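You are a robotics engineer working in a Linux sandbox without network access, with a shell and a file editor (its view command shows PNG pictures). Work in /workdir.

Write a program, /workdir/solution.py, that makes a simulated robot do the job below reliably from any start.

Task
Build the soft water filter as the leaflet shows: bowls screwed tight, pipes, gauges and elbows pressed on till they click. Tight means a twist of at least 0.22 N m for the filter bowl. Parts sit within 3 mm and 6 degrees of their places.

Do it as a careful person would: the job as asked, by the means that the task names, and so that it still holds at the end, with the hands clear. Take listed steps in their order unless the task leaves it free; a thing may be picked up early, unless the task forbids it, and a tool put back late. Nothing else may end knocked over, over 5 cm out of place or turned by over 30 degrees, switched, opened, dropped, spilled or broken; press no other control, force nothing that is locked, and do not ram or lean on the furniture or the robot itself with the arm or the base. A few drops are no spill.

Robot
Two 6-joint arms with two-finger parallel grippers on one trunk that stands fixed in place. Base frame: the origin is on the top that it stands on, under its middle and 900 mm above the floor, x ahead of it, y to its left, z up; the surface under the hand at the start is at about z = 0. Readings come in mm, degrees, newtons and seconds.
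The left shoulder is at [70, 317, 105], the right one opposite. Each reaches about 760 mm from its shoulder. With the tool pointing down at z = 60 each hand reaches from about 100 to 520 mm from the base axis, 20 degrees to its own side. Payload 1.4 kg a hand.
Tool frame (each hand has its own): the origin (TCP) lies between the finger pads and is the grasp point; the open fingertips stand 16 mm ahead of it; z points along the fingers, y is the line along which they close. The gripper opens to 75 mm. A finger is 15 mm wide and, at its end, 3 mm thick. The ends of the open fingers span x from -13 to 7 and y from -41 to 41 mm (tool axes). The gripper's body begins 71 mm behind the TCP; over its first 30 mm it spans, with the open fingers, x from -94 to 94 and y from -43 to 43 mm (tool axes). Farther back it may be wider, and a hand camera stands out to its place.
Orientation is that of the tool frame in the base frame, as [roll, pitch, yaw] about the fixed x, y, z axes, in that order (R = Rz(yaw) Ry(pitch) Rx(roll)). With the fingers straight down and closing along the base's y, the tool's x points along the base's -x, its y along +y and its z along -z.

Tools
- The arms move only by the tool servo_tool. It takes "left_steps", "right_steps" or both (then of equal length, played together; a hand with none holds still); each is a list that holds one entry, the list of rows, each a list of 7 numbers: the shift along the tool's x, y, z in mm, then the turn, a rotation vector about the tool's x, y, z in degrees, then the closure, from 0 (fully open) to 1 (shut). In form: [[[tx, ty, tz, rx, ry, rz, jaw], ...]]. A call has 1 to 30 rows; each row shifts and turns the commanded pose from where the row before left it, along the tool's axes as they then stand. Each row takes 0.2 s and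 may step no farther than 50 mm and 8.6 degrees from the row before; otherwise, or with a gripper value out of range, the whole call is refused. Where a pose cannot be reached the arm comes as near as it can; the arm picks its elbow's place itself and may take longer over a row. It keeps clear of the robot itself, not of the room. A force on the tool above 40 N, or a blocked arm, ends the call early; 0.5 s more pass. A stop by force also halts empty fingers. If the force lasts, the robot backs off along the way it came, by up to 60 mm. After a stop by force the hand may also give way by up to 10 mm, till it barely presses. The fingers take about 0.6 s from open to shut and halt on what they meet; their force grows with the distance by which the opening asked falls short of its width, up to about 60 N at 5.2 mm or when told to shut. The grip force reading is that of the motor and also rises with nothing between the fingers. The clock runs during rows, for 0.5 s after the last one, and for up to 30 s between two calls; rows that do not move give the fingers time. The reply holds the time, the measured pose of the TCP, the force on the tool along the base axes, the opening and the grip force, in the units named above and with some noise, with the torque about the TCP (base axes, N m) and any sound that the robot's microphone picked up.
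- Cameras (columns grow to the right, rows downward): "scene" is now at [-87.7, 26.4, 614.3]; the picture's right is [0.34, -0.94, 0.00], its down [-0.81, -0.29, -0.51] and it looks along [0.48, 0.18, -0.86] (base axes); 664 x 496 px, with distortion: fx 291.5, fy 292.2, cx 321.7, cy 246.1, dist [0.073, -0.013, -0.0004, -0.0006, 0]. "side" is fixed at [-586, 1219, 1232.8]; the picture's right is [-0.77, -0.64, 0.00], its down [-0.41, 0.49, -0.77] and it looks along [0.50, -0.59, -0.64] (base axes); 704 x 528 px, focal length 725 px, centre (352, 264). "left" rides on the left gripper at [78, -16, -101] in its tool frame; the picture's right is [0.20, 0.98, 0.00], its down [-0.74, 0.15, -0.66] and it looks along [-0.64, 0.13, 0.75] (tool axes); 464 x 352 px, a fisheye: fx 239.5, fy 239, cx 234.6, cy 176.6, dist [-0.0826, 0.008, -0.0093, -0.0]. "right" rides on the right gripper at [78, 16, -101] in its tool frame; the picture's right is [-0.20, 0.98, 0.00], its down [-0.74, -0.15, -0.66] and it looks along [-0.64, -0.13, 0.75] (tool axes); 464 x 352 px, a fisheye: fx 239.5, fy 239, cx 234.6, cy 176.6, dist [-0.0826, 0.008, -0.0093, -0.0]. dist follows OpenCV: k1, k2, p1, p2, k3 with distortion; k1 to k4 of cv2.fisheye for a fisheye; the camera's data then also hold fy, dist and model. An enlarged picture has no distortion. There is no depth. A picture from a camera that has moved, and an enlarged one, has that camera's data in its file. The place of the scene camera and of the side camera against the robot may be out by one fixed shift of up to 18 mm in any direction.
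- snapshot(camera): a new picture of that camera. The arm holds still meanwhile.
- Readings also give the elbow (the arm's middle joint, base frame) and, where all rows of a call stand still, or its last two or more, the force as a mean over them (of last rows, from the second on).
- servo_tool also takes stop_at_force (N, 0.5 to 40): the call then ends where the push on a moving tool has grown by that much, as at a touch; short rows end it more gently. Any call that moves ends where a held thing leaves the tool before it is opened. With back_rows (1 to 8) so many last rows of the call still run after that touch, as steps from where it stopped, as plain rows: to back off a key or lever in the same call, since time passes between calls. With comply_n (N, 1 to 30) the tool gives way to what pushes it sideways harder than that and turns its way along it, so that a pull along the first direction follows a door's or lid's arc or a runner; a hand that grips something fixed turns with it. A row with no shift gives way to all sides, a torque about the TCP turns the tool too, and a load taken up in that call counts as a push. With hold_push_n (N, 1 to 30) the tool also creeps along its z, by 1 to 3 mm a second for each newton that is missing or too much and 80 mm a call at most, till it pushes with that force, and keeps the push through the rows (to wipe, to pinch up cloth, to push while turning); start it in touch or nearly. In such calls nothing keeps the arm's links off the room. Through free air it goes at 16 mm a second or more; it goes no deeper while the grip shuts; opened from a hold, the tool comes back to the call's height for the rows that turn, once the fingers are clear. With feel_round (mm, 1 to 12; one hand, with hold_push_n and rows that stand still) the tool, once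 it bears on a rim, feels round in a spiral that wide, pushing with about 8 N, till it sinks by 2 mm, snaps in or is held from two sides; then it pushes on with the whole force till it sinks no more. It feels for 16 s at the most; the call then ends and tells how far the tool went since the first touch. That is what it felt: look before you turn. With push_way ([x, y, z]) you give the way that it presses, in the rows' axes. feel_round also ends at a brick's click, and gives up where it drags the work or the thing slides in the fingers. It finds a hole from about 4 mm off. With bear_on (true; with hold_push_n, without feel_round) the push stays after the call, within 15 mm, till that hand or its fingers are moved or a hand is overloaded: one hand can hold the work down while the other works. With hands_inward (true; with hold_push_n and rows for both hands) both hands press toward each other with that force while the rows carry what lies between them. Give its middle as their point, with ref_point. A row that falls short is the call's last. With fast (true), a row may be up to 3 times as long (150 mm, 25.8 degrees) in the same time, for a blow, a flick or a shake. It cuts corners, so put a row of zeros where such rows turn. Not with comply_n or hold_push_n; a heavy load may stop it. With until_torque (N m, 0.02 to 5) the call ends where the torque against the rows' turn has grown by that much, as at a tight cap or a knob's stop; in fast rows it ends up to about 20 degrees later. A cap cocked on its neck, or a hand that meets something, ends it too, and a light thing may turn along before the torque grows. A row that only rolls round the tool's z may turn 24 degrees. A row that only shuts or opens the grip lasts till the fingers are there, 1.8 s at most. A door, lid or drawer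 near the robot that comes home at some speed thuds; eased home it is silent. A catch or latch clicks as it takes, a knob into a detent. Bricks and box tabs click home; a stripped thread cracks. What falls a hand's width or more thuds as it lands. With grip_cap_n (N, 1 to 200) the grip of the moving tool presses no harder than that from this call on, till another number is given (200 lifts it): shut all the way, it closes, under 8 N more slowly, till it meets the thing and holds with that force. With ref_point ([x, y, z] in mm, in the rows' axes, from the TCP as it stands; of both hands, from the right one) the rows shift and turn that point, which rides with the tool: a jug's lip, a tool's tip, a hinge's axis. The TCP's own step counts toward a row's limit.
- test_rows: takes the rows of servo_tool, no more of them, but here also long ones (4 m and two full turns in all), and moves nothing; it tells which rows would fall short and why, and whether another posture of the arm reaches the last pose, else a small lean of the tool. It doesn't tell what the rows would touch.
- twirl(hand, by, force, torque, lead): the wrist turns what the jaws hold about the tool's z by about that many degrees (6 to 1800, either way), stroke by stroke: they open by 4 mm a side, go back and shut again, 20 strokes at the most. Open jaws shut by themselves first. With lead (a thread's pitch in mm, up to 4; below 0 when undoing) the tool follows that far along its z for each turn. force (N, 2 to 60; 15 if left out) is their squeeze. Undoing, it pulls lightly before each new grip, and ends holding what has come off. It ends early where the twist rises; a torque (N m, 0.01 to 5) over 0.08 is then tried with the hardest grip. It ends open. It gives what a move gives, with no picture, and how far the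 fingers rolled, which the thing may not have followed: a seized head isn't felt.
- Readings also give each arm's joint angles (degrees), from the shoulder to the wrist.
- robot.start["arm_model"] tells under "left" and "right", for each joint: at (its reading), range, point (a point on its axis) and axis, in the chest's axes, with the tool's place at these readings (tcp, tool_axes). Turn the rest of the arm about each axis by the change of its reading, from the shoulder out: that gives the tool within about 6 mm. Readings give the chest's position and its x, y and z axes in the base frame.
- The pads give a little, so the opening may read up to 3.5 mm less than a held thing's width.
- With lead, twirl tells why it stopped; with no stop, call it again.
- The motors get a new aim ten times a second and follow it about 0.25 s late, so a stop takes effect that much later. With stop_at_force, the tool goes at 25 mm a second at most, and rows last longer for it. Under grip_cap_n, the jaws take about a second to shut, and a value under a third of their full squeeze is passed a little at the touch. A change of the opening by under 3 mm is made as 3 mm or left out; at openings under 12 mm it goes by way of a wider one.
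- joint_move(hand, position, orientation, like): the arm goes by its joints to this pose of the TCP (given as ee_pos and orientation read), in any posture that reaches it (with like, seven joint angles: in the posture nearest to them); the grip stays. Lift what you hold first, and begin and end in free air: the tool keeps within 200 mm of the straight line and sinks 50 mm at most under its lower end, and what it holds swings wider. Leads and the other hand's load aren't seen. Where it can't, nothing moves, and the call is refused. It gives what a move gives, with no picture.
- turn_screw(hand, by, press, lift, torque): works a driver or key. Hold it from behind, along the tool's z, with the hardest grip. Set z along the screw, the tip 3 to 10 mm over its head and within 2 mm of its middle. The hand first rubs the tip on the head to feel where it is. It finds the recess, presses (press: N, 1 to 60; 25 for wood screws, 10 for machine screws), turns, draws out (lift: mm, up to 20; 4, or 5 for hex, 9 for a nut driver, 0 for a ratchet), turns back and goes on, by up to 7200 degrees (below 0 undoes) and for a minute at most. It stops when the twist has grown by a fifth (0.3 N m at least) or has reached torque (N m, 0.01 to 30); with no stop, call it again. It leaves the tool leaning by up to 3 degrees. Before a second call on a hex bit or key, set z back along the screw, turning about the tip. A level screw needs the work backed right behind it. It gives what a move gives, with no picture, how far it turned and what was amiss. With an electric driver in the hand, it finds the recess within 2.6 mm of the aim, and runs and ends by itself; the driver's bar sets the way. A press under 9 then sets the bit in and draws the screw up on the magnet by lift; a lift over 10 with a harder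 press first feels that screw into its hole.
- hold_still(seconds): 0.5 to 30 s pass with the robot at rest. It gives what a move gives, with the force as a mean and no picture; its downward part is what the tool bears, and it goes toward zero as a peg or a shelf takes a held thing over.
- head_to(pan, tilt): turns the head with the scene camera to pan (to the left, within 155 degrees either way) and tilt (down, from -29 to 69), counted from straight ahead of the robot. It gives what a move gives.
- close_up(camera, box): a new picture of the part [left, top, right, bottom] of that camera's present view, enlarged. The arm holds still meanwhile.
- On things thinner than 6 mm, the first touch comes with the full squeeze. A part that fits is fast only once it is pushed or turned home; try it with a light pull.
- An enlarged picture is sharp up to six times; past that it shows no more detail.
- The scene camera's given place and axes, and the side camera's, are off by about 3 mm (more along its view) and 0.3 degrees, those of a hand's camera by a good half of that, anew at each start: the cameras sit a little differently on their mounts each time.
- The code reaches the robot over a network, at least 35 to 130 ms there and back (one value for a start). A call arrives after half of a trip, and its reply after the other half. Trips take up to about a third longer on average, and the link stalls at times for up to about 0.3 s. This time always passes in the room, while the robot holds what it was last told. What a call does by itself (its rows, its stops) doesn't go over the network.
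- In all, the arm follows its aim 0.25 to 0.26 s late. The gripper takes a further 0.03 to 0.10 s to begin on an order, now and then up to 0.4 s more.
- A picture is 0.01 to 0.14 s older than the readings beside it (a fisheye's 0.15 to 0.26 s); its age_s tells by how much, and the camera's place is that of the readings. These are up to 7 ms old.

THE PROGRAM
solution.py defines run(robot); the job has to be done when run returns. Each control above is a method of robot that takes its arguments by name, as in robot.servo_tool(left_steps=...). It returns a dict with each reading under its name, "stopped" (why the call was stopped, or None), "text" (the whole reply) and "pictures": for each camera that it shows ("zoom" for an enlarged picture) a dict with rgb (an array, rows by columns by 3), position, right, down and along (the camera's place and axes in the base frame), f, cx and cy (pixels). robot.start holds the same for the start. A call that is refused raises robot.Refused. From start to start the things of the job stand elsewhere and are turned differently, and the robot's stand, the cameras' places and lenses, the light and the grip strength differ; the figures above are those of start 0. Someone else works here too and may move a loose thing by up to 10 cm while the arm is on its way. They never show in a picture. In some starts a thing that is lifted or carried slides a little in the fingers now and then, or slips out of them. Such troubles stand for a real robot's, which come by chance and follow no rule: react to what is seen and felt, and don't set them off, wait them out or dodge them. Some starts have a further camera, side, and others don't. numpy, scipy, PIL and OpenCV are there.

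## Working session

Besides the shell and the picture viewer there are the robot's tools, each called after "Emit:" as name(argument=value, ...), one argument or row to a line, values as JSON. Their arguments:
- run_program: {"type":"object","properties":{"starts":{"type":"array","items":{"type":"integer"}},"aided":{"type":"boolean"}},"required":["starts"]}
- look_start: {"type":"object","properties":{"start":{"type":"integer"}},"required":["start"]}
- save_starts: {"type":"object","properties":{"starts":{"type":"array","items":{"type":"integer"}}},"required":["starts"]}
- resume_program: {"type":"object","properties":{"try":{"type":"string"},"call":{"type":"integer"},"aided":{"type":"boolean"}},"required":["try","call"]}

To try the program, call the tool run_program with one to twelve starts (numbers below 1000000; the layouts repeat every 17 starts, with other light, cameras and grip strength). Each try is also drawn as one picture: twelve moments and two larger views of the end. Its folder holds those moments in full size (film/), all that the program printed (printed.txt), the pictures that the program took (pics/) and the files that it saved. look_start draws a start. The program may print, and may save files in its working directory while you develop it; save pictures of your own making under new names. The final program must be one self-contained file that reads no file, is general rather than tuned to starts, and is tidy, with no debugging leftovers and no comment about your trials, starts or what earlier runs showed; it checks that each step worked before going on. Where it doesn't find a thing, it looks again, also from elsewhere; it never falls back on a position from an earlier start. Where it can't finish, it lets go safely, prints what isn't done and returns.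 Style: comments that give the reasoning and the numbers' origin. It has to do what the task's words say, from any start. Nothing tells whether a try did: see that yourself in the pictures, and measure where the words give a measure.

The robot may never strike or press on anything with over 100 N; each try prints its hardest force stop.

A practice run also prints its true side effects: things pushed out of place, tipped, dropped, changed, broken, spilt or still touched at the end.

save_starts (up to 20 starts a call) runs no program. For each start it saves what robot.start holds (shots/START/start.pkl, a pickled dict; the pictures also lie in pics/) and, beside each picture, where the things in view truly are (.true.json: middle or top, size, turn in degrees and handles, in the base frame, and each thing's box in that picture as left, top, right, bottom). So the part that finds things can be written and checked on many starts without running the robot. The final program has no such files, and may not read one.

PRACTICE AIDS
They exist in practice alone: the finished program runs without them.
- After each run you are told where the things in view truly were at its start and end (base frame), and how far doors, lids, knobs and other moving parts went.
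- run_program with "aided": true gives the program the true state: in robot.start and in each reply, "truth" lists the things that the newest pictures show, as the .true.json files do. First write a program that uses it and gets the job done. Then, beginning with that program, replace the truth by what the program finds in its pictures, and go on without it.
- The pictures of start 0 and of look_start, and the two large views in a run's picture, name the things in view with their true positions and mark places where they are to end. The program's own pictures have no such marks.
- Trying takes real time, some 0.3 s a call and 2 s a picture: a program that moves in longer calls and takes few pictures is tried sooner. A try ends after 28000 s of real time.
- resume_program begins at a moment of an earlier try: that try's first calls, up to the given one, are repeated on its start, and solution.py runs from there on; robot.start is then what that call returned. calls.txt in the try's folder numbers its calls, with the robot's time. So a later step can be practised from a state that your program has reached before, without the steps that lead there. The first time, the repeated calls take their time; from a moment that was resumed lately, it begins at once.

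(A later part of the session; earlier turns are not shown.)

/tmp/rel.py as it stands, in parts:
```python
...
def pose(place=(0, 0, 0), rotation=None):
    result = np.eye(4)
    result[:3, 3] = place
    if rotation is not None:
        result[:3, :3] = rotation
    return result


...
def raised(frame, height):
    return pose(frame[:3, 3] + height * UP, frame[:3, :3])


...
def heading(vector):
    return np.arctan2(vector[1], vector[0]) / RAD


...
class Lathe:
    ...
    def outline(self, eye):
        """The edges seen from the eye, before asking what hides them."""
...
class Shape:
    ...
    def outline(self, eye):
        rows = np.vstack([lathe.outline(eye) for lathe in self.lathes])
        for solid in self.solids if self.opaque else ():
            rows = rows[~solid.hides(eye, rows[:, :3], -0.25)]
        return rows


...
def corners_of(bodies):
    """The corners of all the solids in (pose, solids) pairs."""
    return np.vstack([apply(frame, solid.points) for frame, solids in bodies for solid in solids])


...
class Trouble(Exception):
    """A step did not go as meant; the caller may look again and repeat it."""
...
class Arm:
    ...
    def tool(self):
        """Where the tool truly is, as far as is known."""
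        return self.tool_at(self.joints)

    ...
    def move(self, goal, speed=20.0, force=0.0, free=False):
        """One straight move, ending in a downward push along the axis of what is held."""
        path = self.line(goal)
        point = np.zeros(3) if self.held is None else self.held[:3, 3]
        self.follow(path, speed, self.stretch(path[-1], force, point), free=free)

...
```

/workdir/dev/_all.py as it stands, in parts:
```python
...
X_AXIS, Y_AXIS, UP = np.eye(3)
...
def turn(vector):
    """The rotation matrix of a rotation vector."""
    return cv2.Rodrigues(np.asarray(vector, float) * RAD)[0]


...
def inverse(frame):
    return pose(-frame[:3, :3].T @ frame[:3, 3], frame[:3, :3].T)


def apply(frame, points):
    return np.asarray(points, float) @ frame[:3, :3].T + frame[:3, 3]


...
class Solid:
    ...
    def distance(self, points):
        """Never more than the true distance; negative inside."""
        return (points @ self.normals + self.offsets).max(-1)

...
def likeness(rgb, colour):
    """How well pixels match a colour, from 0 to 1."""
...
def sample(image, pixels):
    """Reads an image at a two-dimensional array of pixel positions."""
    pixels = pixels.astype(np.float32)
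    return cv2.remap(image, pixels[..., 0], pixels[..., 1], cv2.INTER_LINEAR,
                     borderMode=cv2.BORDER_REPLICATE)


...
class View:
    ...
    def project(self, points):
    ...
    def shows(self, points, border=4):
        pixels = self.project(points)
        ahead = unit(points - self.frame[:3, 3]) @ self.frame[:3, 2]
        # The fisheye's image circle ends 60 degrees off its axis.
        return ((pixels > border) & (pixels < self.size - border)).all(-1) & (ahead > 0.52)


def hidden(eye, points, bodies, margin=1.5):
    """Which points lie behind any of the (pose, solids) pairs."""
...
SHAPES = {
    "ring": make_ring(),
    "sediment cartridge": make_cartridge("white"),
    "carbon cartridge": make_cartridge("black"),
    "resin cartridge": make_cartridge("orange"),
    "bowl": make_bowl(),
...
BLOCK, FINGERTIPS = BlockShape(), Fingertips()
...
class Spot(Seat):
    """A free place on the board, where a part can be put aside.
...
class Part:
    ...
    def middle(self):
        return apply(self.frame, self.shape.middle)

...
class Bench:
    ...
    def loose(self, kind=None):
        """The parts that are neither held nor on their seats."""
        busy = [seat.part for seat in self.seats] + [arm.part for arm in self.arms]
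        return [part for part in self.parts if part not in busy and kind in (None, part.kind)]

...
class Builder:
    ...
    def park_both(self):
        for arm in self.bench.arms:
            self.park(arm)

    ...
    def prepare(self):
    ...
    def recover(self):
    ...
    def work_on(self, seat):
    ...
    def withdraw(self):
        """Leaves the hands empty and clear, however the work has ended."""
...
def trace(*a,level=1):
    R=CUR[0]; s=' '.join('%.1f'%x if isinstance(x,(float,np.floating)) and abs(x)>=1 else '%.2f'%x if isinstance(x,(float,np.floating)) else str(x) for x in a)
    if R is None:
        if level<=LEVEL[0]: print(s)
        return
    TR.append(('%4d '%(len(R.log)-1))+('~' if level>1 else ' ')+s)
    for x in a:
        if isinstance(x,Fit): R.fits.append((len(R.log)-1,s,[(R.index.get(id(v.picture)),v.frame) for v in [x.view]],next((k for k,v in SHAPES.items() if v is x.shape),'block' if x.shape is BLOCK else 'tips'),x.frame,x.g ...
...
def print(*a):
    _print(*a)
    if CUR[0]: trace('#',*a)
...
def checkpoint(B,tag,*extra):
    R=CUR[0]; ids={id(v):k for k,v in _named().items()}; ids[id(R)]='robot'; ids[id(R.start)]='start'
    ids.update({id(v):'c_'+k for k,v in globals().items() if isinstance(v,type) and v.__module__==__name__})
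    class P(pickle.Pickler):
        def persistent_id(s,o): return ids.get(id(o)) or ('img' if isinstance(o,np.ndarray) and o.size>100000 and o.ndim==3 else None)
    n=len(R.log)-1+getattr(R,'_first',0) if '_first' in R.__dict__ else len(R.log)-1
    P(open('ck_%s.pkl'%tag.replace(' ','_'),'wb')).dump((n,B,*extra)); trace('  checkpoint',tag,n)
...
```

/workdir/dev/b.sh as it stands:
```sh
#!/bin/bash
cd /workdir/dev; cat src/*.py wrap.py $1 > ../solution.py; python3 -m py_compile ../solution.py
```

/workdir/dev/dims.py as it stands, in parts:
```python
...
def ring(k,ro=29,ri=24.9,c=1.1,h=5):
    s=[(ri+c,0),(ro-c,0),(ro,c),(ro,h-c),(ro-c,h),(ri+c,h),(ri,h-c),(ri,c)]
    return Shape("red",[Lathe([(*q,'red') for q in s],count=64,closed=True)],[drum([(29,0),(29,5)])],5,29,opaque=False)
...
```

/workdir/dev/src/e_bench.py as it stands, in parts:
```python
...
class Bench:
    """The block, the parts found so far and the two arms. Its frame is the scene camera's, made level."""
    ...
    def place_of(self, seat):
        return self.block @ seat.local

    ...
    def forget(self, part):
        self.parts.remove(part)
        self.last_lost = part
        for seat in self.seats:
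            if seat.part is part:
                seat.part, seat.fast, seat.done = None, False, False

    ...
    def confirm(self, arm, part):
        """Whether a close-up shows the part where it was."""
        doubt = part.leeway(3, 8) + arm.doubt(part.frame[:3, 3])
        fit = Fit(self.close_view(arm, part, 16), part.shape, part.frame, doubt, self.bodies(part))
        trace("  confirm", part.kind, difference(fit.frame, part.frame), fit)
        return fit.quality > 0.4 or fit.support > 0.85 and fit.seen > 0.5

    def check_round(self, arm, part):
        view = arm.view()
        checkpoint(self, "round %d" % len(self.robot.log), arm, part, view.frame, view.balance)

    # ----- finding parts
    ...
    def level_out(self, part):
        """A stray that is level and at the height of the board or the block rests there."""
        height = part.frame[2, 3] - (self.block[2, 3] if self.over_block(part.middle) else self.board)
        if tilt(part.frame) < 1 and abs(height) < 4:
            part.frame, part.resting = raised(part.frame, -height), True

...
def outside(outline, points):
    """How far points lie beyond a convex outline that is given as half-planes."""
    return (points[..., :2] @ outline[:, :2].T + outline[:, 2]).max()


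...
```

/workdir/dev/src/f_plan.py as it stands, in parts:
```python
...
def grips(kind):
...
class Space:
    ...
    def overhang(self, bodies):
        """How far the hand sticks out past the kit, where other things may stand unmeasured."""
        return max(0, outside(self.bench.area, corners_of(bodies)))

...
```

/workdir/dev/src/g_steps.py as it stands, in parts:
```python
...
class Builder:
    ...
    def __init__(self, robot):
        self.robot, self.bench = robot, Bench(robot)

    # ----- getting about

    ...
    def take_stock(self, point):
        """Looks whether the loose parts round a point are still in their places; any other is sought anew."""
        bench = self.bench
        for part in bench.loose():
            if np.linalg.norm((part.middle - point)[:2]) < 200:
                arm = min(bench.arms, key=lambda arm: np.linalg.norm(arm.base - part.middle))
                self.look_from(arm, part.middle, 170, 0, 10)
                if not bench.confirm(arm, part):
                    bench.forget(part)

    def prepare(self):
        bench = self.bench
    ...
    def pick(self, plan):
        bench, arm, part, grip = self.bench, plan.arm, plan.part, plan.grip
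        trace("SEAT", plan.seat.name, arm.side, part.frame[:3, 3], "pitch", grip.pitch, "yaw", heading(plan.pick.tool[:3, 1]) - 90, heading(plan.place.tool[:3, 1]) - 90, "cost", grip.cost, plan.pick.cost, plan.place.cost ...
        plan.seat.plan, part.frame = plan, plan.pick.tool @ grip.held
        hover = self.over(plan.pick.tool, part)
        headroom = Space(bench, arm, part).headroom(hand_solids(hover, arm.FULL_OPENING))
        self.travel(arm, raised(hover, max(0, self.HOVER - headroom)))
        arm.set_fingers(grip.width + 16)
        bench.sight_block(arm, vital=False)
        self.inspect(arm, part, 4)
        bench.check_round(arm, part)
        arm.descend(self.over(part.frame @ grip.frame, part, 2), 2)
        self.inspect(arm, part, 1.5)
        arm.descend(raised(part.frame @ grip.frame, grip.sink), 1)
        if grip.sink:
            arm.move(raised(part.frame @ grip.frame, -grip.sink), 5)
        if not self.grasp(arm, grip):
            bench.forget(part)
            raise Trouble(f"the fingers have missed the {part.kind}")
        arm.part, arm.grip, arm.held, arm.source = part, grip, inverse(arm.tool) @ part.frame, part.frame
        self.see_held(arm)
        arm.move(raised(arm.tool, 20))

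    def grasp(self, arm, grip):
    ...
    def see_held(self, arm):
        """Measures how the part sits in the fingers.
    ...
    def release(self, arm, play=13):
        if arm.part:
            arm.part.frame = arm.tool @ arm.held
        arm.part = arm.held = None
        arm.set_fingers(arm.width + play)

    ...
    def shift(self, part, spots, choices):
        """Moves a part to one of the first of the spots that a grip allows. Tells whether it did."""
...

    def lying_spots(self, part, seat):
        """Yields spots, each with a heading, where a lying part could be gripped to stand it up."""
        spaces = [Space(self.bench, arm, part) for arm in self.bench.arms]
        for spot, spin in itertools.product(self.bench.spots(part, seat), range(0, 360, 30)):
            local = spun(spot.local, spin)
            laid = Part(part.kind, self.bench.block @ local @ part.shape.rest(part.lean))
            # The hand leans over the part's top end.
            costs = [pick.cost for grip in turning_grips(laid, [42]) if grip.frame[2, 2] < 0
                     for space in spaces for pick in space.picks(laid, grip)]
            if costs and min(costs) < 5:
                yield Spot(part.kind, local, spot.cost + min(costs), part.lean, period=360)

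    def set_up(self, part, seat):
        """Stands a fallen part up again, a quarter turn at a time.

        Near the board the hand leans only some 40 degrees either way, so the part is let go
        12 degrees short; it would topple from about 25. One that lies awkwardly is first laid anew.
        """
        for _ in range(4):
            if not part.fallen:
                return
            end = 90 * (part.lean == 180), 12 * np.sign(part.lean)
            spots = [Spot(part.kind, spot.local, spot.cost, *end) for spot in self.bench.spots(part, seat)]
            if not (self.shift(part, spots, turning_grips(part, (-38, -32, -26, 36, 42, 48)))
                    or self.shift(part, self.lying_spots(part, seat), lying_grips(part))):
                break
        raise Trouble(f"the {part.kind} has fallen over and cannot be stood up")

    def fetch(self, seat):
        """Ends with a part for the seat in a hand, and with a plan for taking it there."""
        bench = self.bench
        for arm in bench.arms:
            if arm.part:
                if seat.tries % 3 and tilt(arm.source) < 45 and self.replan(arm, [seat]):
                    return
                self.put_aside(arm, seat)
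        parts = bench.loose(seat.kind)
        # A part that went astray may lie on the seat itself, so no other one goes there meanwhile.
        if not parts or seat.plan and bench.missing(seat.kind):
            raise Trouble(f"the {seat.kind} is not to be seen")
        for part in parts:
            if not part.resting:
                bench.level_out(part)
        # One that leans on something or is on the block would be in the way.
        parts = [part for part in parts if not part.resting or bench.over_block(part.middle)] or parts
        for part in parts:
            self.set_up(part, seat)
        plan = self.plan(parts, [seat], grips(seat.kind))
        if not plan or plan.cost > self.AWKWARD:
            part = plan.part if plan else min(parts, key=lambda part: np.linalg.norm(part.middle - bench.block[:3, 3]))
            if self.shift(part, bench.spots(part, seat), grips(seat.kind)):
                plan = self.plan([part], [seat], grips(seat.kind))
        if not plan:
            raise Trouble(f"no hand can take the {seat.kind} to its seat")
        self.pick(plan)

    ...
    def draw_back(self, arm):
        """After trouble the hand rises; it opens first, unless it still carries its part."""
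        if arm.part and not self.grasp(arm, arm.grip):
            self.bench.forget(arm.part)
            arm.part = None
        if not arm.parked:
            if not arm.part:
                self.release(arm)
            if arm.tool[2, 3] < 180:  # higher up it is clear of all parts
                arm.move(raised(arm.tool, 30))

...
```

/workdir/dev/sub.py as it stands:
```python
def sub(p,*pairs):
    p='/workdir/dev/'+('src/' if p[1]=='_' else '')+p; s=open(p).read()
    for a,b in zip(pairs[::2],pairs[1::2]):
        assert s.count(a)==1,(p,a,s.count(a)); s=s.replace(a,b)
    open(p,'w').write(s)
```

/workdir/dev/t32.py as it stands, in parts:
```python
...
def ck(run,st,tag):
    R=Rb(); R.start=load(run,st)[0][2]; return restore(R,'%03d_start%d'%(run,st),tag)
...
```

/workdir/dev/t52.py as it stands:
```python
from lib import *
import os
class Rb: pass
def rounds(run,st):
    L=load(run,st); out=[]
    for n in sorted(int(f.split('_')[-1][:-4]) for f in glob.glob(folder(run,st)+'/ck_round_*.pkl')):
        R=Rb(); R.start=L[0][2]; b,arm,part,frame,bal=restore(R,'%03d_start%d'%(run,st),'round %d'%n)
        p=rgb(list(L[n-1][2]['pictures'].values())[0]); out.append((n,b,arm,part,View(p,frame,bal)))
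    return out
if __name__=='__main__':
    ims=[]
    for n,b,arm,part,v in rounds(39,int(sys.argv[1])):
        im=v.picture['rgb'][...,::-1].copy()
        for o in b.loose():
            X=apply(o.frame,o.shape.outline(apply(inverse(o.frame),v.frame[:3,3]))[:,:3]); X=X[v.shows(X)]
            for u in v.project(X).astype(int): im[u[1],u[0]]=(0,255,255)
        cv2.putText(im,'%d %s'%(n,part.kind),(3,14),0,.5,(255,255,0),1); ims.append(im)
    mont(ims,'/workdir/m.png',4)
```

View /workdir/m.png

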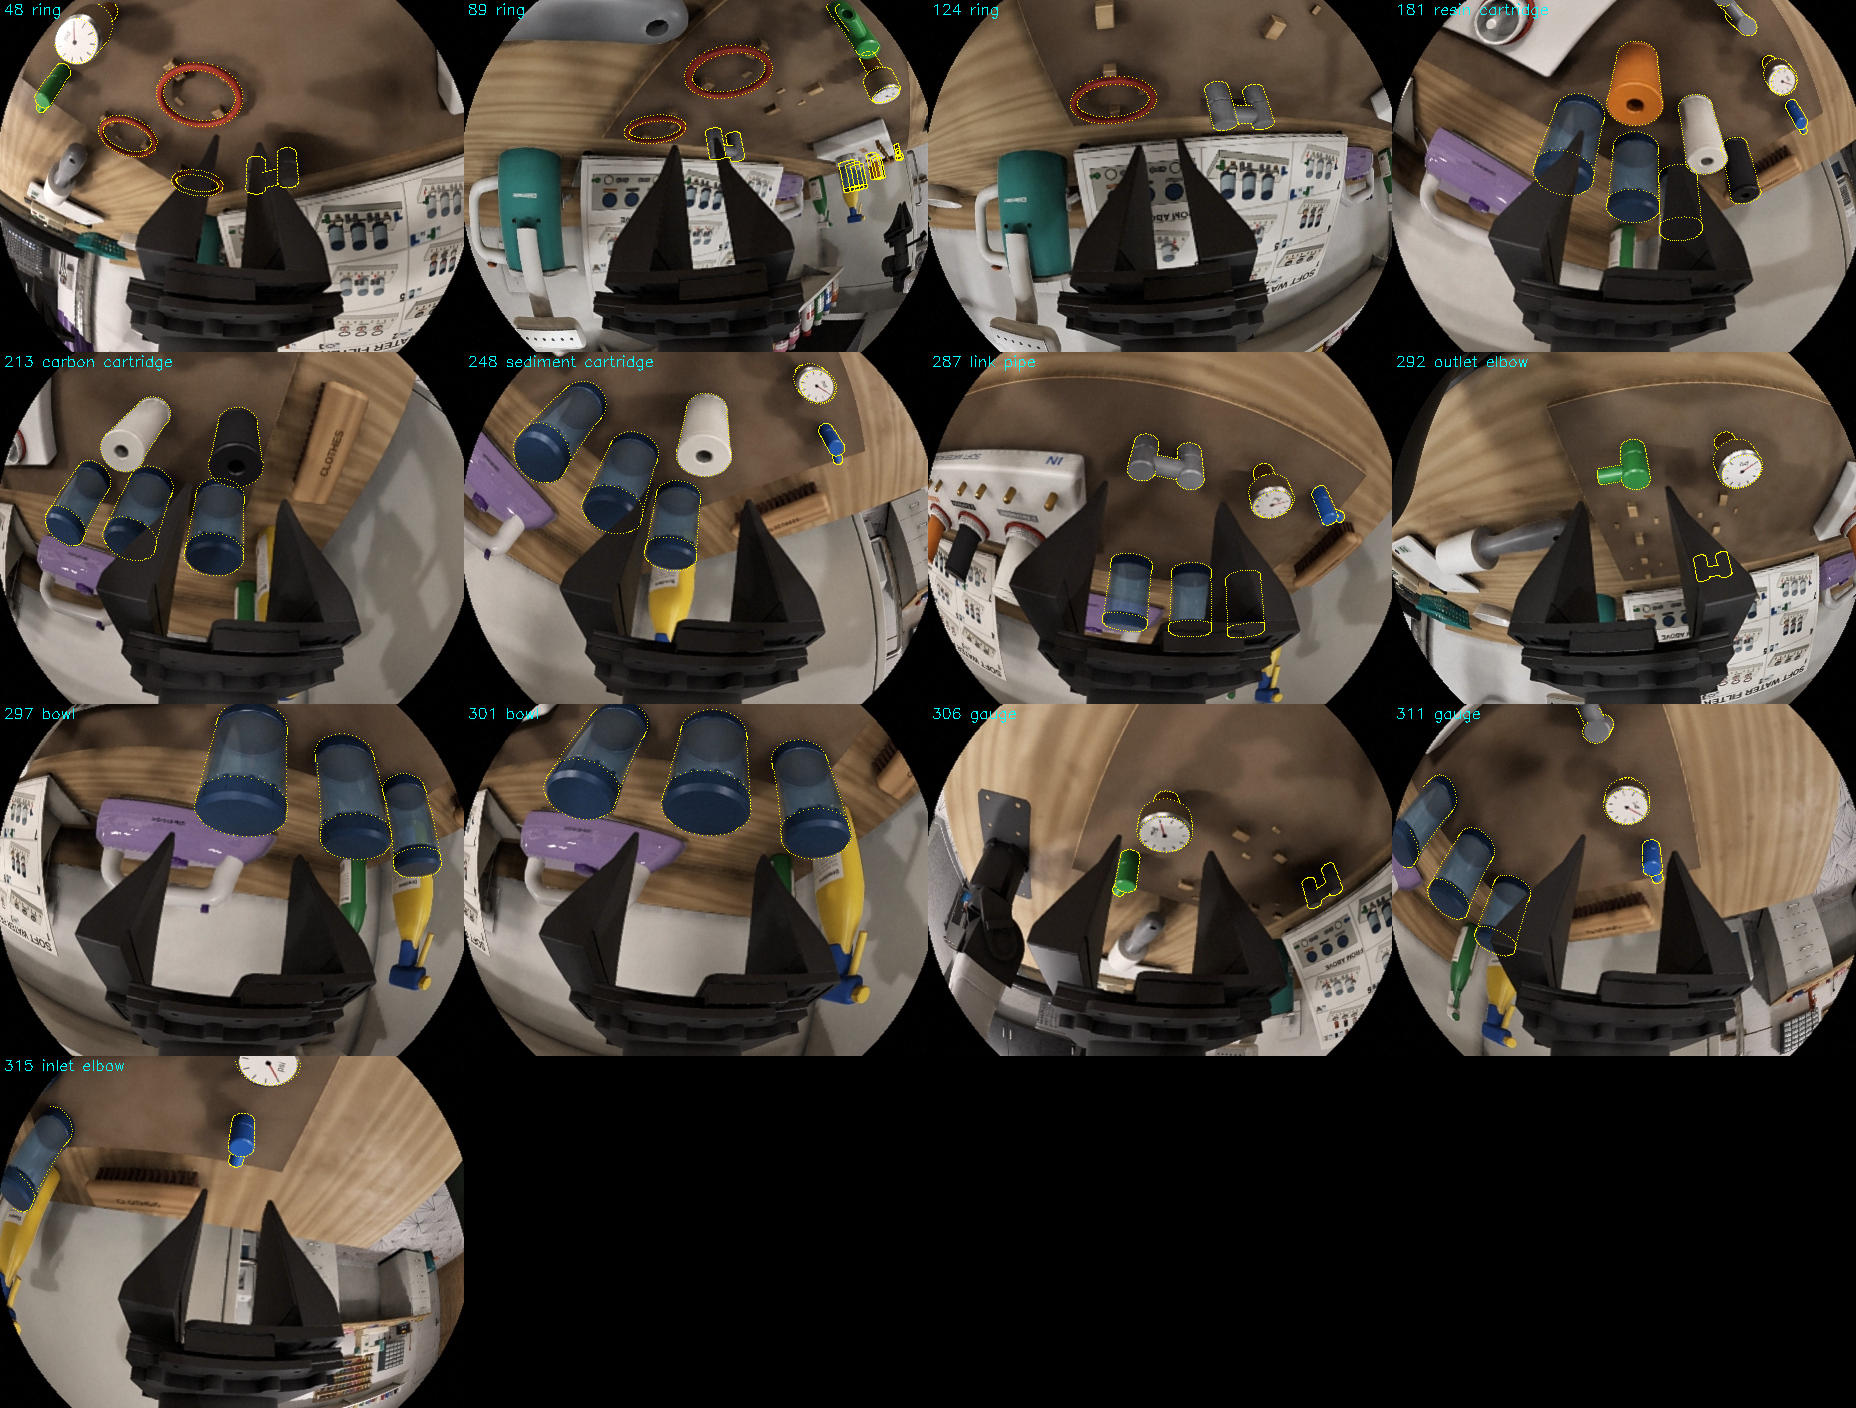

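```bash
cd /workdir/dev; cat > t53.py <<'E'
from t52 import *
def strange(b,v,part,R=90,show=False):
    offsets=np.stack(np.meshgrid(*[np.arange(-R,R+1,3.)]*2,[0]),-1)[:,:,0]
    grid=offsets+(*part.middle[:2],b.board); flat=grid.reshape(-1,3)
    bodies=b.bodies()+[(p.frame,p.shape.solids) for p in b.parts if not p.shape.opaque]
    ok=(np.linalg.norm(offsets,axis=-1)<R)&v.shows(grid)&((grid[...,:2]@b.kit[:,:2].T+b.kit[:,2]).max(-1)<25)&~hidden(v.frame[:3,3],flat,bodies,6).reshape(grid.shape[:2])
    rgbv=sample(v.image,v.project(grid)); logs=np.log(rgbv+8); warm=logs[...,0]-logs[...,2]
    lk=likeness(rgbv,'board')
    out=[]
    for m in (warm<0.12,(warm<0.12)|(warm>1.0),lk<0.15):
        o=cv2.morphologyEx((m&ok).astype(np.uint8),cv2.MORPH_OPEN,np.ones((4,4))); out.append(int(o.sum()*9))
    return out,np.percentile(warm[ok],[1,50,99]),(rgbv,ok,o)
if __name__=='__main__':
  for st in (97,92,78,57,61,73):
    for n,b,arm,part,v in rounds(39,st):
        a,p,_=strange(b,v,part); s='%d %d %-18s %s %s |'%(st,n,part.kind,a,np.round(p,2).tolist())
        for o in b.loose():
            d=np.linalg.norm((o.middle-part.middle)[:2])
            if o is not part and d<100:
                keep=b.parts; b.parts=[x for x in keep if x is not o]; s+=' %s@%d %s'%(o.kind[:6],d,strange(b,v,part)[0]); b.parts=keep
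        print(s)
E
python3 t53.py
```

```text
97 47 ring               [0, 0, 0] [0.37, 0.42, 0.52] | ring@85 [0, 0, 0] gauge@90 [0, 0, 0]
97 83 ring               [0, 0, 0] [0.32, 0.41, 0.57] | outlet@90 [0, 0, 0]
97 116 ring               [0, 0, 0] [0.38, 0.43, 0.57] | link p@88 [540, 540, 0]
97 167 resin cartridge    [0, 0, 0] [0.39, 0.44, 0.54] | bowl@94 [216, 216, 180] sedime@85 [486, 486, 0]
97 200 carbon cartridge   [0, 0, 0] [0.36, 0.43, 0.61] | sedime@85 [549, 549, 0] bowl@95 [0, 0, 0]
97 235 sediment cartridge [0, 0, 0] [0.37, 0.41, 0.46] | bowl@95 [630, 630, 621]
97 266 link pipe          [0, 0, 0] [0.37, 0.43, 0.51] | gauge@81 [0, 0, 0]
97 270 bowl               [0, 0, 0] [0.38, 0.43, 0.54] | bowl@85 [1530, 1530, 1431]
97 276 outlet elbow       [0, 0, 0] [0.36, 0.41, 0.55] | gauge@70 [423, 423, 144]
97 281 bowl               [0, 0, 0] [0.36, 0.42, 0.58] | bowl@85 [1314, 1314, 1251] bowl@88 [1530, 1530, 1413]
97 286 gauge              [0, 0, 0] [0.36, 0.41, 0.55] | outlet@71 [0, 0, 0]
97 291 inlet elbow        [0, 0, 0] [0.36, 0.41, 0.6] | gauge@66 [513, 513, 0]
97 296 gauge              [0, 0, 0] [0.37, 0.41, 0.48] | link p@77 [1026, 1026, 0] inlet @71 [585, 585, 540]
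97 300 bowl               [0, 0, 0] [0.37, 0.47, 0.62] | bowl@85 [0, 0, 0]
92 48 ring               [0, 0, 0] [0.34, 0.38, 0.47] | link p@99 [0, 0, 0] gauge@90 [0, 0, 0] ring@85 [0, 0, 0]
92 89 ring               [0, 0, 0] [-0.04, 0.38, 0.59] | outlet@91 [0, 0, 0] ring@99 [0, 0, 0]
92 124 ring               [0, 0, 0] [0.34, 0.38, 0.51] | link p@90 [576, 576, 144]
92 181 resin cartridge    [0, 0, 0] [0.36, 0.41, 0.48] | bowl@93 [675, 675, 666] sedime@84 [486, 486, 0]
92 213 carbon cartridge   [0, 0, 0] [0.34, 0.39, 0.57] | sedime@84 [684, 684, 0] bowl@95 [0, 0, 0]
92 248 sediment cartridge [0, 0, 0] [0.35, 0.39, 0.43] | bowl@94 [837, 837, 765]
92 287 link pipe          [0, 0, 0] [0.35, 0.4, 0.51] | gauge@78 [0, 0, 0]
92 292 outlet elbow       [0, 0, 0] [0.32, 0.37, 0.49] | gauge@70 [369, 369, 0]
92 297 bowl               [0, 0, 0] [0.35, 0.39, 0.5] | bowl@85 [1584, 1584, 1422]
92 301 bowl               [0, 0, 0] [0.35, 0.39, 0.52] | bowl@86 [1521, 1521, 1413] bowl@84 [1521, 1521, 1359]
92 306 gauge              [0, 0, 0] [0.34, 0.39, 0.52] | outlet@71 [0, 0, 0]
92 311 gauge              [0, 0, 0] [0.35, 0.39, 0.44] | link p@76 [531, 531, 261] inlet @72 [504, 504, 495]
92 315 inlet elbow        [0, 0, 0] [0.34, 0.38, 0.55] | gauge@70 [513, 513, 0]
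78 45 ring               [0, 0, 0] [0.35, 0.39, 0.48] | ring@85 [0, 0, 0] gauge@90 [0, 0, 0]
78 80 ring               [0, 0, 0] [0.14, 0.41, 0.62] | outlet@92 [0, 0, 0] ring@98 [0, 0, 0]
78 118 ring               [0, 0, 0] [0.36, 0.41, 0.54] | link p@91 [585, 585, 0]
78 161 resin cartridge    [0, 0, 0] [0.39, 0.44, 0.53] | sedime@85 [450, 450, 0] bowl@93 [144, 144, 144]
78 201 carbon cartridge   [0, 0, 0] [0.36, 0.41, 0.59] | sedime@86 [639, 639, 0] bowl@95 [0, 0, 0]
78 239 sediment cartridge [0, 0, 0] [0.37, 0.41, 0.46] | bowl@95 [630, 630, 621] gauge@98 [0, 0, 0]
78 274 link pipe          [0, 0, 0] [0.36, 0.41, 0.51] | gauge@77 [0, 0, 0]
78 280 outlet elbow       [0, 0, 0] [0.34, 0.39, 0.51] | gauge@70 [414, 414, 288]
78 285 bowl               [0, 0, 0] [0.37, 0.42, 0.57] | bowl@84 [1557, 1557, 1404]
78 289 bowl               [0, 0, 0] [0.36, 0.41, 0.59] | bowl@86 [1224, 1224, 1107] bowl@85 [1512, 1512, 1368]
78 293 gauge              [0, 0, 0] [0.36, 0.41, 0.46] | link p@77 [567, 567, 180] inlet @74 [342, 342, 324]
78 298 gauge              [0, 0, 0] [0.36, 0.39, 0.52] | outlet@70 [0, 0, 0]
78 303 inlet elbow        [0, 0, 0] [0.35, 0.4, 0.57] | gauge@71 [486, 486, 216]
78 307 bowl               [0, 0, 0] [0.37, 0.44, 0.63] | bowl@84 [0, 0, 0]
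57 45 ring               [0, 0, 0] [0.36, 0.4, 0.48] | ring@85 [0, 0, 540] gauge@90 [0, 0, 0]
57 99 ring               [0, 0, 0] [0.36, 0.41, 0.59] | outlet@90 [0, 0, 0]
57 130 ring               [0, 0, 0] [0.22, 0.41, 0.53] | link p@90 [576, 576, 0]
57 171 resin cartridge    [0, 0, 0] [0.37, 0.43, 0.5] | sedime@84 [144, 144, 0] bowl@93 [180, 180, 144]
57 204 carbon cartridge   [0, 0, 0] [0.35, 0.41, 0.59] | sedime@86 [684, 684, 0] bowl@95 [0, 0, 0]
57 239 sediment cartridge [0, 0, 0] [0.36, 0.4, 0.44] | gauge@99 [0, 0, 0] bowl@94 [648, 648, 639]
57 274 outlet elbow       [0, 0, 0] [0.34, 0.4, 0.53] | gauge@70 [432, 432, 180]
57 280 gauge              [0, 0, 0] [0.33, 0.4, 0.45] | link p@77 [1071, 1071, 0] inlet @75 [621, 621, 612]
57 285 link pipe          [0, 0, 0] [0.36, 0.4, 0.47] | gauge@77 [0, 0, 0]
57 289 bowl               [0, 0, 0] [0.37, 0.4, 0.56] | bowl@84 [1566, 1566, 1440]
57 294 gauge              [0, 0, 0] [0.35, 0.38, 0.52] | outlet@71 [0, 0, 0]
57 299 bowl               [0, 0, 0] [0.35, 0.4, 0.56] | bowl@86 [1305, 1305, 1269] bowl@86 [1530, 1530, 1440]
57 303 inlet elbow        [0, 0, 0] [0.34, 0.39, 0.55] | gauge@71 [594, 594, 144]
57 307 bowl               [0, 0, 0] [0.37, 0.44, 0.55] | bowl@84 [144, 144, 0]
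61 46 ring               [0, 0, 0] [0.36, 0.4, 0.5] | ring@84 [0, 0, 0] gauge@89 [0, 0, 0]
61 79 ring               [0, 0, 0] [0.37, 0.42, 0.55] | link p@89 [540, 540, 0] ring@99 [0, 0, 0]
61 115 ring               [0, 0, 0] [0.35, 0.41, 0.61] | outlet@90 [0, 0, 0]
61 168 resin cartridge    [0, 0, 0] [0.38, 0.44, 0.56] | bowl@93 [144, 144, 144] sedime@85 [261, 261, 0]
61 200 carbon cartridge   [0, 0, 0] [0.35, 0.4, 0.59] | sedime@85 [558, 558, 0] bowl@97 [0, 0, 0]
61 237 sediment cartridge [0, 0, 0] [0.36, 0.41, 0.46] | bowl@95 [684, 684, 675]
61 272 bowl               [0, 0, 0] [0.36, 0.41, 0.58] | bowl@83 [1539, 1539, 1413]
61 278 outlet elbow       [0, 0, 0] [0.34, 0.39, 0.55] | gauge@69 [387, 387, 0]
61 284 link pipe          [0, 0, 0] [0.36, 0.41, 0.5] | gauge@81 [0, 0, 0]
61 288 bowl               [0, 0, 0] [0.35, 0.41, 0.56] | bowl@83 [1638, 1638, 1521] bowl@87 [1512, 1512, 1377]
61 293 gauge              [0, 0, 0] [0.35, 0.4, 0.56] | outlet@70 [0, 0, 0]
61 298 gauge              [0, 0, 0] [0.35, 0.4, 0.49] | link p@78 [1215, 1215, 297] inlet @73 [378, 378, 297]
61 302 inlet elbow        [0, 0, 0] [0.35, 0.4, 0.55] | gauge@70 [630, 630, 216]
73 46 ring               [0, 0, 0] [0.35, 0.39, 0.49] | link p@99 [0, 0, 0] gauge@90 [0, 0, 0] ring@84 [0, 0, 0]
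73 91 ring               [0, 0, 0] [0.35, 0.42, 0.62] | outlet@90 [0, 0, 0]
73 128 ring               [0, 0, 0] [0.36, 0.42, 0.55] | link p@91 [576, 576, 0]
73 164 resin cartridge    [0, 0, 0] [0.37, 0.42, 0.5] | bowl@93 [666, 666, 639] sedime@85 [315, 315, 0]
73 196 carbon cartridge   [0, 0, 0] [0.35, 0.4, 0.62] | sedime@85 [666, 666, 0] bowl@95 [0, 0, 0]
73 231 sediment cartridge [0, 0, 0] [0.35, 0.4, 0.46] | bowl@95 [711, 711, 702] gauge@99 [0, 0, 0]
73 263 outlet elbow       [0, 0, 0] [0.35, 0.4, 0.52] | gauge@70 [324, 324, 180]
73 268 bowl               [0, 0, 0] [0.36, 0.4, 0.55] | bowl@85 [1530, 1530, 1440]
73 273 link pipe          [0, 0, 0] [0.34, 0.4, 0.51] | gauge@76 [0, 0, 0]
73 278 gauge              [0, 0, 0] [0.35, 0.39, 0.5] | outlet@71 [0, 0, 0]
73 283 bowl               [0, 0, 0] [0.35, 0.4, 0.56] | bowl@86 [1251, 1251, 1179] bowl@87 [1467, 1467, 1431]
73 287 gauge              [0, 0, 0] [0.34, 0.39, 0.45] | link p@76 [576, 576, 216] inlet @76 [441, 441, 405]
73 291 inlet elbow        [0, 0, 0] [0.34, 0.39, 0.58] | gauge@72 [0, 0, 0]
73 295 bowl               [0, 0, 0] [0.36, 0.45, 0.64] | bowl@84 [0, 0, 0]
```

```bash
cd /workdir/dev; cat > /tmp/ed.py <<'E'
from sub import sub
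sub('e_bench.py',
'''    def check_round(self, arm, part):
        view = arm.view()
        checkpoint(self, "round %d" % len(self.robot.log), arm, part, view.frame, view.balance)
''','''    def stranger_near(self, arm, part):
        """Whether something that is not known to be there covers the board within 90 mm of a part."""
        view, steps = arm.view(), np.arange(-90, 91, 3)
        offsets = np.array(list(itertools.product(steps, steps, [0])))
        points = offsets + (*part.middle[:2], self.board)
        known = self.bodies() + [(ring.frame, ring.shape.solids) for ring in self.parts if not ring.shape.opaque]
        bare = (np.linalg.norm(offsets, axis=1) < 90) & view.shows(points) & (outside(self.kit, points) < 25)
        bare &= ~hidden(view.frame[:3, 3], points, known, 6)
        # In light or shade, log(R/B) of the brown board and of the wood round it lies between 0.3 and 0.7.
        red, _, blue = np.log(sample(view.image, view.project(points)[None])[0] + 8).T
        foreign = (bare & (np.abs(red - blue - 0.55) > 0.43)).reshape(len(steps), -1)
        trace("  foreign", foreign.sum(), cv2.erode(foreign.astype(np.uint8), np.ones((4, 4))).sum())
        return cv2.erode(foreign.astype(np.uint8), np.ones((4, 4))).any()  # pegs and racks are under 12 mm wide
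''',
'''    """How far points lie beyond a convex outline that is given as half-planes."""
    return (points[..., :2] @ outline[:, :2].T + outline[:, 2]).max()
''','''    """How far each point lies beyond a convex outline that is given as half-planes."""
    return (points[..., :2] @ outline[:, :2].T + outline[:, 2]).max(-1)
''')
sub('f_plan.py','''outside(self.bench.area, corners_of(bodies)))''','''outside(self.bench.area, corners_of(bodies)).max())''')
sub('g_steps.py',
'''        self.robot, self.bench = robot, Bench(robot)
''','''        self.robot, self.bench = robot, Bench(robot)
        self.stock_taken = False  # since the last pick
''',
'''        bench.check_round(arm, part)
''','''        if not self.stock_taken and bench.stranger_near(arm, part):
            raise Trouble(f"something has come to stand beside the {part.kind}")
''',
'''        self.see_held(arm)
        arm.move(raised(arm.tool, 20))
''','''        self.stock_taken = False
        self.see_held(arm)
        arm.move(raised(arm.tool, 20))
''',
'''                if not bench.confirm(arm, part):
                    bench.forget(part)
''','''                if not bench.confirm(arm, part):
                    bench.forget(part)
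        self.stock_taken = True
''',
'''        """After trouble the hand rises; it opens first, unless it still carries its part."""''',
'''        """After trouble the hand rises. Shut fingers open first, unless they still carry their part."""''',
'''            if not arm.part:
                self.release(arm)
            if arm.tool''','''            if not arm.part and not arm.opening:
                self.release(arm)
            if arm.tool''',
'''                break
        raise Trouble(f"the {part.kind} has fallen over and cannot be stood up")
''','''                break
        self.make_room(part, seat)
        raise Trouble(f"the {part.kind} has fallen over and cannot be stood up")
''',
'''        if not plan:
            raise Trouble(f"no hand can take''','''        if not plan:
            self.make_room(part, seat)
            raise Trouble(f"no hand can take''',
'''    def lying_spots(self, part, seat):''','''    def make_room(self, part, seat):
        """Moves the nearest neighbour that can be moved away from a part that no hand gets at."""
        apart = {other: np.linalg.norm((other.middle - part.middle)[:2]) for other in self.bench.loose()}
        for other in sorted(apart, key=apart.get):
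            if other is not part and not other.fallen and apart[other] < 120:
                self.bench.level_out(other)
                spots = [spot for spot in self.bench.spots(other, seat)
                         if np.linalg.norm(self.bench.place_of(spot)[:3, 3] - part.middle) > 130]
                if self.shift(other, spots, grips(other.kind)):
                    return

    def lying_spots(self, part, seat):''')
E
PYTHONPATH=. python3 /tmp/ed.py; grep -n "outside(" src/*.py; python3 release.py /tmp/rel.py; grep -n "def level_out" -A7 src/e_bench.py; grep -n "level_out" src/*.py
cat > t54.py <<'E'
# how often does a moved bowl leave no plan?
from t32 import *
rng=np.random.default_rng(int(sys.argv[1])); st=int(sys.argv[1])
for tag,kind in (('resin cartridge',)*2,('carbon cartridge',)*2,('sediment cartridge',)*2):
  B=ck(39,st,tag); b=B.bench; seat=next(s for s in b.seats if s.kind==kind); part=b.loose(kind)[0]
  for t in range(6):
    while True:
        bowl=b.loose('bowl')[rng.integers(3)]; d=rng.uniform(-100,100,2); p=bowl.frame[:2,3]+d
        if np.linalg.norm(d)<100 and np.linalg.norm(p-part.frame[:2,3])<70 and all(np.linalg.norm(p-o.frame[:2,3])>28+5+(28 if o.kind=='bowl' else 19) for o in b.loose() if o is not bowl): break
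    old=bowl.frame; bowl.frame=pose((*p,old[2,3]),old[:3,:3]); t0=time.time()
    plan=B.plan([part],[seat],grips(kind)); print(kind,np.round(p-part.frame[:2,3]),None if not plan else (round(plan.cost,1),plan.grip.pitch,round(heading(plan.pick.tool[:3,1])-90)),'%.0fs'%(time.time()-t0),flush=True)
    bowl.frame=old
E
nproc; (python3 t54.py 97 > /tmp/a1 & python3 t54.py 92 > /tmp/a2 & python3 t54.py 57 > /tmp/a3; wait); cat /tmp/a1 /tmp/a2 /tmp/a3
```

```text
src/e_bench.py:168:            if not self.over_block(place) and outside(self.kit, place) < -30:
src/e_bench.py:277:        bare = (np.linalg.norm(offsets, axis=1) < 90) & view.shows(points) & (outside(self.kit, points) < 25)
src/e_bench.py:327:        return self.begun and part.bottom < self.board - (6 if outside(self.kit, part.middle) < 0 else 15)
src/e_bench.py:401:def outside(outline, points):
src/f_plan.py:146:        return max(0, outside(self.bench.area, corners_of(bodies)).max())
2354 lines
345:    def level_out(self, part):
346-        """A stray that is level and at the height of the board or the block rests there."""
347-        height = part.frame[2, 3] - (self.block[2, 3] if self.over_block(part.middle) else self.board)
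348-        if tilt(part.frame) < 1 and abs(height) < 4:
349-            part.frame, part.resting = raised(part.frame, -height), True
350-
351-    def over_block(self, point):
352-        return BLOCK.slab.distance(apply(inverse(self.block), point) * (1, 1, 0) - UP) < 0
src/e_bench.py:345:    def level_out(self, part):
src/g_steps.py:377:                self.bench.level_out(other)
src/g_steps.py:426:                bench.level_out(part)
2Traceback (most recent call last):
  File "/workdir/dev/t54.py", line 11, in <module>
    plan=B.plan([part],[seat],grips(kind)); print(kind,np.round(p-part.frame[:2,3]),None if not plan else (round(plan.cost,1),plan.grip.pitch,round(heading(plan.pick.tool[:3,1])-90)),'%.0fs'%(time.time()-t0),flush=True)
                                            ~~~~~^^^^^^^^^^^^^^^^^^^^^^^^^^^^^^^^^^^^^^^^^^^^^^^^^^^^^^^^^^^^^^^^^^^^^^^^^^^^^^^^^^^^^^^^^^^^^^^^^^^^^^^^^^^^^^^^^^^^^^^^^^^^^^^^^^^^^^^^^^^^^^^^^^^^^^^^^^^^^^^^^^^^^^^^^^
TypeError: print() got an unexpected keyword argument 'flush'
Traceback (most recent call last):
  File "/workdir/dev/t54.py", line 11, in <module>
    plan=B.plan([part],[seat],grips(kind)); print(kind,np.round(p-part.frame[:2,3]),None if not plan else (round(plan.cost,1),plan.grip.pitch,round(heading(plan.pick.tool[:3,1])-90)),'%.0fs'%(time.time()-t0),flush=True)
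                                            ~~~~~^^^^^^^^^^^^^^^^^^^^^^^^^^^^^^^^^^^^^^^^^^^^^^^^^^^^^^^^^^^^^^^^^^^^^^^^^^^^^^^^^^^^^^^^^^^^^^^^^^^^^^^^^^^^^^^^^^^^^^^^^^^^^^^^^^^^^^^^^^^^^^^^^^^^^^^^^^^^^^^^^^^^^^^^^^
TypeError: print() got an unexpected keyword argument 'flush'
Traceback (most recent call last):
  File "/workdir/dev/t54.py", line 11, in <module>
    plan=B.plan([part],[seat],grips(kind)); print(kind,np.round(p-part.frame[:2,3]),None if not plan else (round(plan.cost,1),plan.grip.pitch,round(heading(plan.pick.tool[:3,1])-90)),'%.0fs'%(time.time()-t0),flush=True)
                                            ~~~~~^^^^^^^^^^^^^^^^^^^^^^^^^^^^^^^^^^^^^^^^^^^^^^^^^^^^^^^^^^^^^^^^^^^^^^^^^^^^^^^^^^^^^^^^^^^^^^^^^^^^^^^^^^^^^^^^^^^^^^^^^^^^^^^^^^^^^^^^^^^^^^^^^^^^^^^^^^^^^^^^^^^^^^^^^^
TypeError: print() got an unexpected keyword argument 'flush'
```

```bash
cd /workdir/dev; sed -i 's/,flush=True//' t54.py; (python3 t54.py 97 > /tmp/a1 & python3 t54.py 92 > /tmp/a2; wait); cat /tmp/a1 /tmp/a2
```

```text
resin cartridge [66. -9.] (np.float64(0.1), 15, -2) 2s
resin cartridge [ 43. -34.] (np.float64(0.8), 30, -32) 2s
resin cartridge [ 49. -29.] (np.float64(0.7), 22, -32) 2s
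resin cartridge [60. 32.] (np.float64(0.0), 15, 28) 2s
resin cartridge [52. 16.] (np.float64(0.6), 30, 13) 2s
resin cartridge [ 55. -35.] (np.float64(0.3), 22, -17) 2s
carbon cartridge [37. 38.] (np.float64(2.8), 45, 59) 2s
carbon cartridge [52. 13.] (np.float64(3.5), 45, 44) 2s
carbon cartridge [ 43. -33.] (np.float64(6.6), 38, -1) 2s
carbon cartridge [64. -5.] (np.float64(2.6), 22, -1) 2s
carbon cartridge [53. 12.] (np.float64(3.5), 45, 44) 2s
carbon cartridge [ 52. -42.] (np.float64(4.1), 30, -1) 2s
sediment cartridge [ 28. -58.] (np.float64(1.2), 30, -31) 2s
sediment cartridge [10. 54.] (np.float64(0.8), 30, 74) 2s
sediment cartridge [ 26. -63.] (np.float64(0.8), 0, 59) 2s
sediment cartridge [44. 35.] (np.float64(0.5), 30, 44) 1s
sediment cartridge [28. 45.] (np.float64(0.6), 30, 59) 1s
sediment cartridge [29. 43.] (np.float64(0.7), 30, 59) 1s
resin cartridge [41. 39.] (np.float64(0.4), 22, 44) 2s
resin cartridge [61. 12.] (np.float64(0.2), 22, 14) 2s
resin cartridge [ 30. -49.] (np.float64(1.0), 30, -46) 2s
resin cartridge [ 66. -14.] (np.float64(0.2), 15, -16) 2s
resin cartridge [47. 27.] (np.float64(0.5), 30, 29) 2s
resin cartridge [42. 42.] (np.float64(0.2), 22, 44) 2s
carbon cartridge [34. 48.] (np.float64(2.8), 45, 59) 2s
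carbon cartridge [31. 50.] (np.float64(2.8), 45, 59) 2s
carbon cartridge [49. 18.] (np.float64(3.6), 45, 44) 2s
carbon cartridge [58. 20.] (np.float64(2.8), 45, 59) 2s
carbon cartridge [59. -6.] (np.float64(2.8), 22, -1) 3s
carbon cartridge [53. -9.] (np.float64(3.9), 38, 14) 2s
sediment cartridge [40. 50.] (np.float64(0.2), 22, 44) 2s
sediment cartridge [ 60. -15.] (np.float64(0.4), 22, -1) 2s
sediment cartridge [27. 47.] (np.float64(0.6), 30, 59) 2s
sediment cartridge [ 61. -15.] (np.float64(0.3), 22, -1) 2s
sediment cartridge [57. -3.] (np.float64(0.6), 22, -1) 2s
sediment cartridge [43. 48.] (np.float64(0.2), 22, 44) 2s
```

```bash
cd /workdir/dev; cat > e15.py <<'E'
# a neighbour is put beside the next part, unknown to the program
Builder.ATTEMPTS=6
def screw(s,seat): seat.fast=True
Builder.screw=screw
_review=Builder.review
def review(s,seat,arm):
    h=_review(s,seat,arm)
    if seat.kind=='bowl': seat.part.frame=raised(s.bench.place_of(seat),h); return 0
    return h
Builder.review=review
BLIND=[False]; _near=Bench.stranger_near
Bench.stranger_near=lambda s,*a: _near(s,*a) and not BLIND[0]
def intrude(B,seat,rng):
    b=B.bench; plan=B.plan(b.loose(seat.kind),[seat],grips(seat.kind))
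    if not plan: return
    part=plan.part; rad=lambda p:np.linalg.norm(p.shape.corners[:,:2],axis=1).max()
    for t in range(400):
        others=[o for o in b.loose() if o is not part and o.resting and o.kind!='ring']
        if not others: return
        o=others[rng.integers(len(others))]
        a=heading(plan.pick.tool[:3,1])+180*rng.integers(2)+rng.normal(0,30)
        p=part.frame[:3,3]+turn(a*UP)@X_AXIS*(rad(part)+rad(o)+rng.uniform(4,10))
        if np.linalg.norm((p-o.frame[:3,3])[:2])>100 or outside(b.kit,p)>-15 or BLOCK.slab.distance(apply(inverse(b.block),p)*(1,1,0)-UP)<rad(o)+8: continue
        if any(np.linalg.norm((p-x.frame[:3,3])[:2])<rad(x)+rad(o)+4 for x in b.loose() if x not in (o,part)) or any(np.linalg.norm((p-g)[:2])<rad(o)+20 for g in b.pegs if np.linalg.norm((g-part.middle)[:2])>15): continue
        local=pose(apply(inverse(b.block),p)*(1,1,0)-BLOCK.THICKNESS*UP); old=o.frame
        try:
            B.stock_taken=True
            if B.shift(o,[Spot(o.kind,local,0)],grips(o.kind)):
                BLIND[0]=rng.random()<0.5; print('INTRUDER',o.kind,(p-part.frame[:3,3]).round(),'by',part.kind,'blind' if BLIND[0] else '')
                B.park_both(); o.frame=old; B.stock_taken=False; return
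        except Trouble as e: print('harness',e); B.recover(); return
def main(R):
    rng=np.random.default_rng(int(R.start['pictures']['scene']['rgb'].sum()))
    B=Builder(R); B.prepare(); b=B.bench
    for seat in b.seats[3:]:
        checkpoint(B,seat.name); BLIND[0]=False
        if not any(map(b.missing,SHAPES)) and seat is not b.seats[3]: intrude(B,seat,rng)
        B.work_on(seat)
        if not seat.done: break
    B.withdraw(); print('undone',[s.name for s in b.seats[3:] if not s.done])
E
./b.sh e15.py
```

```text
(no output)
```

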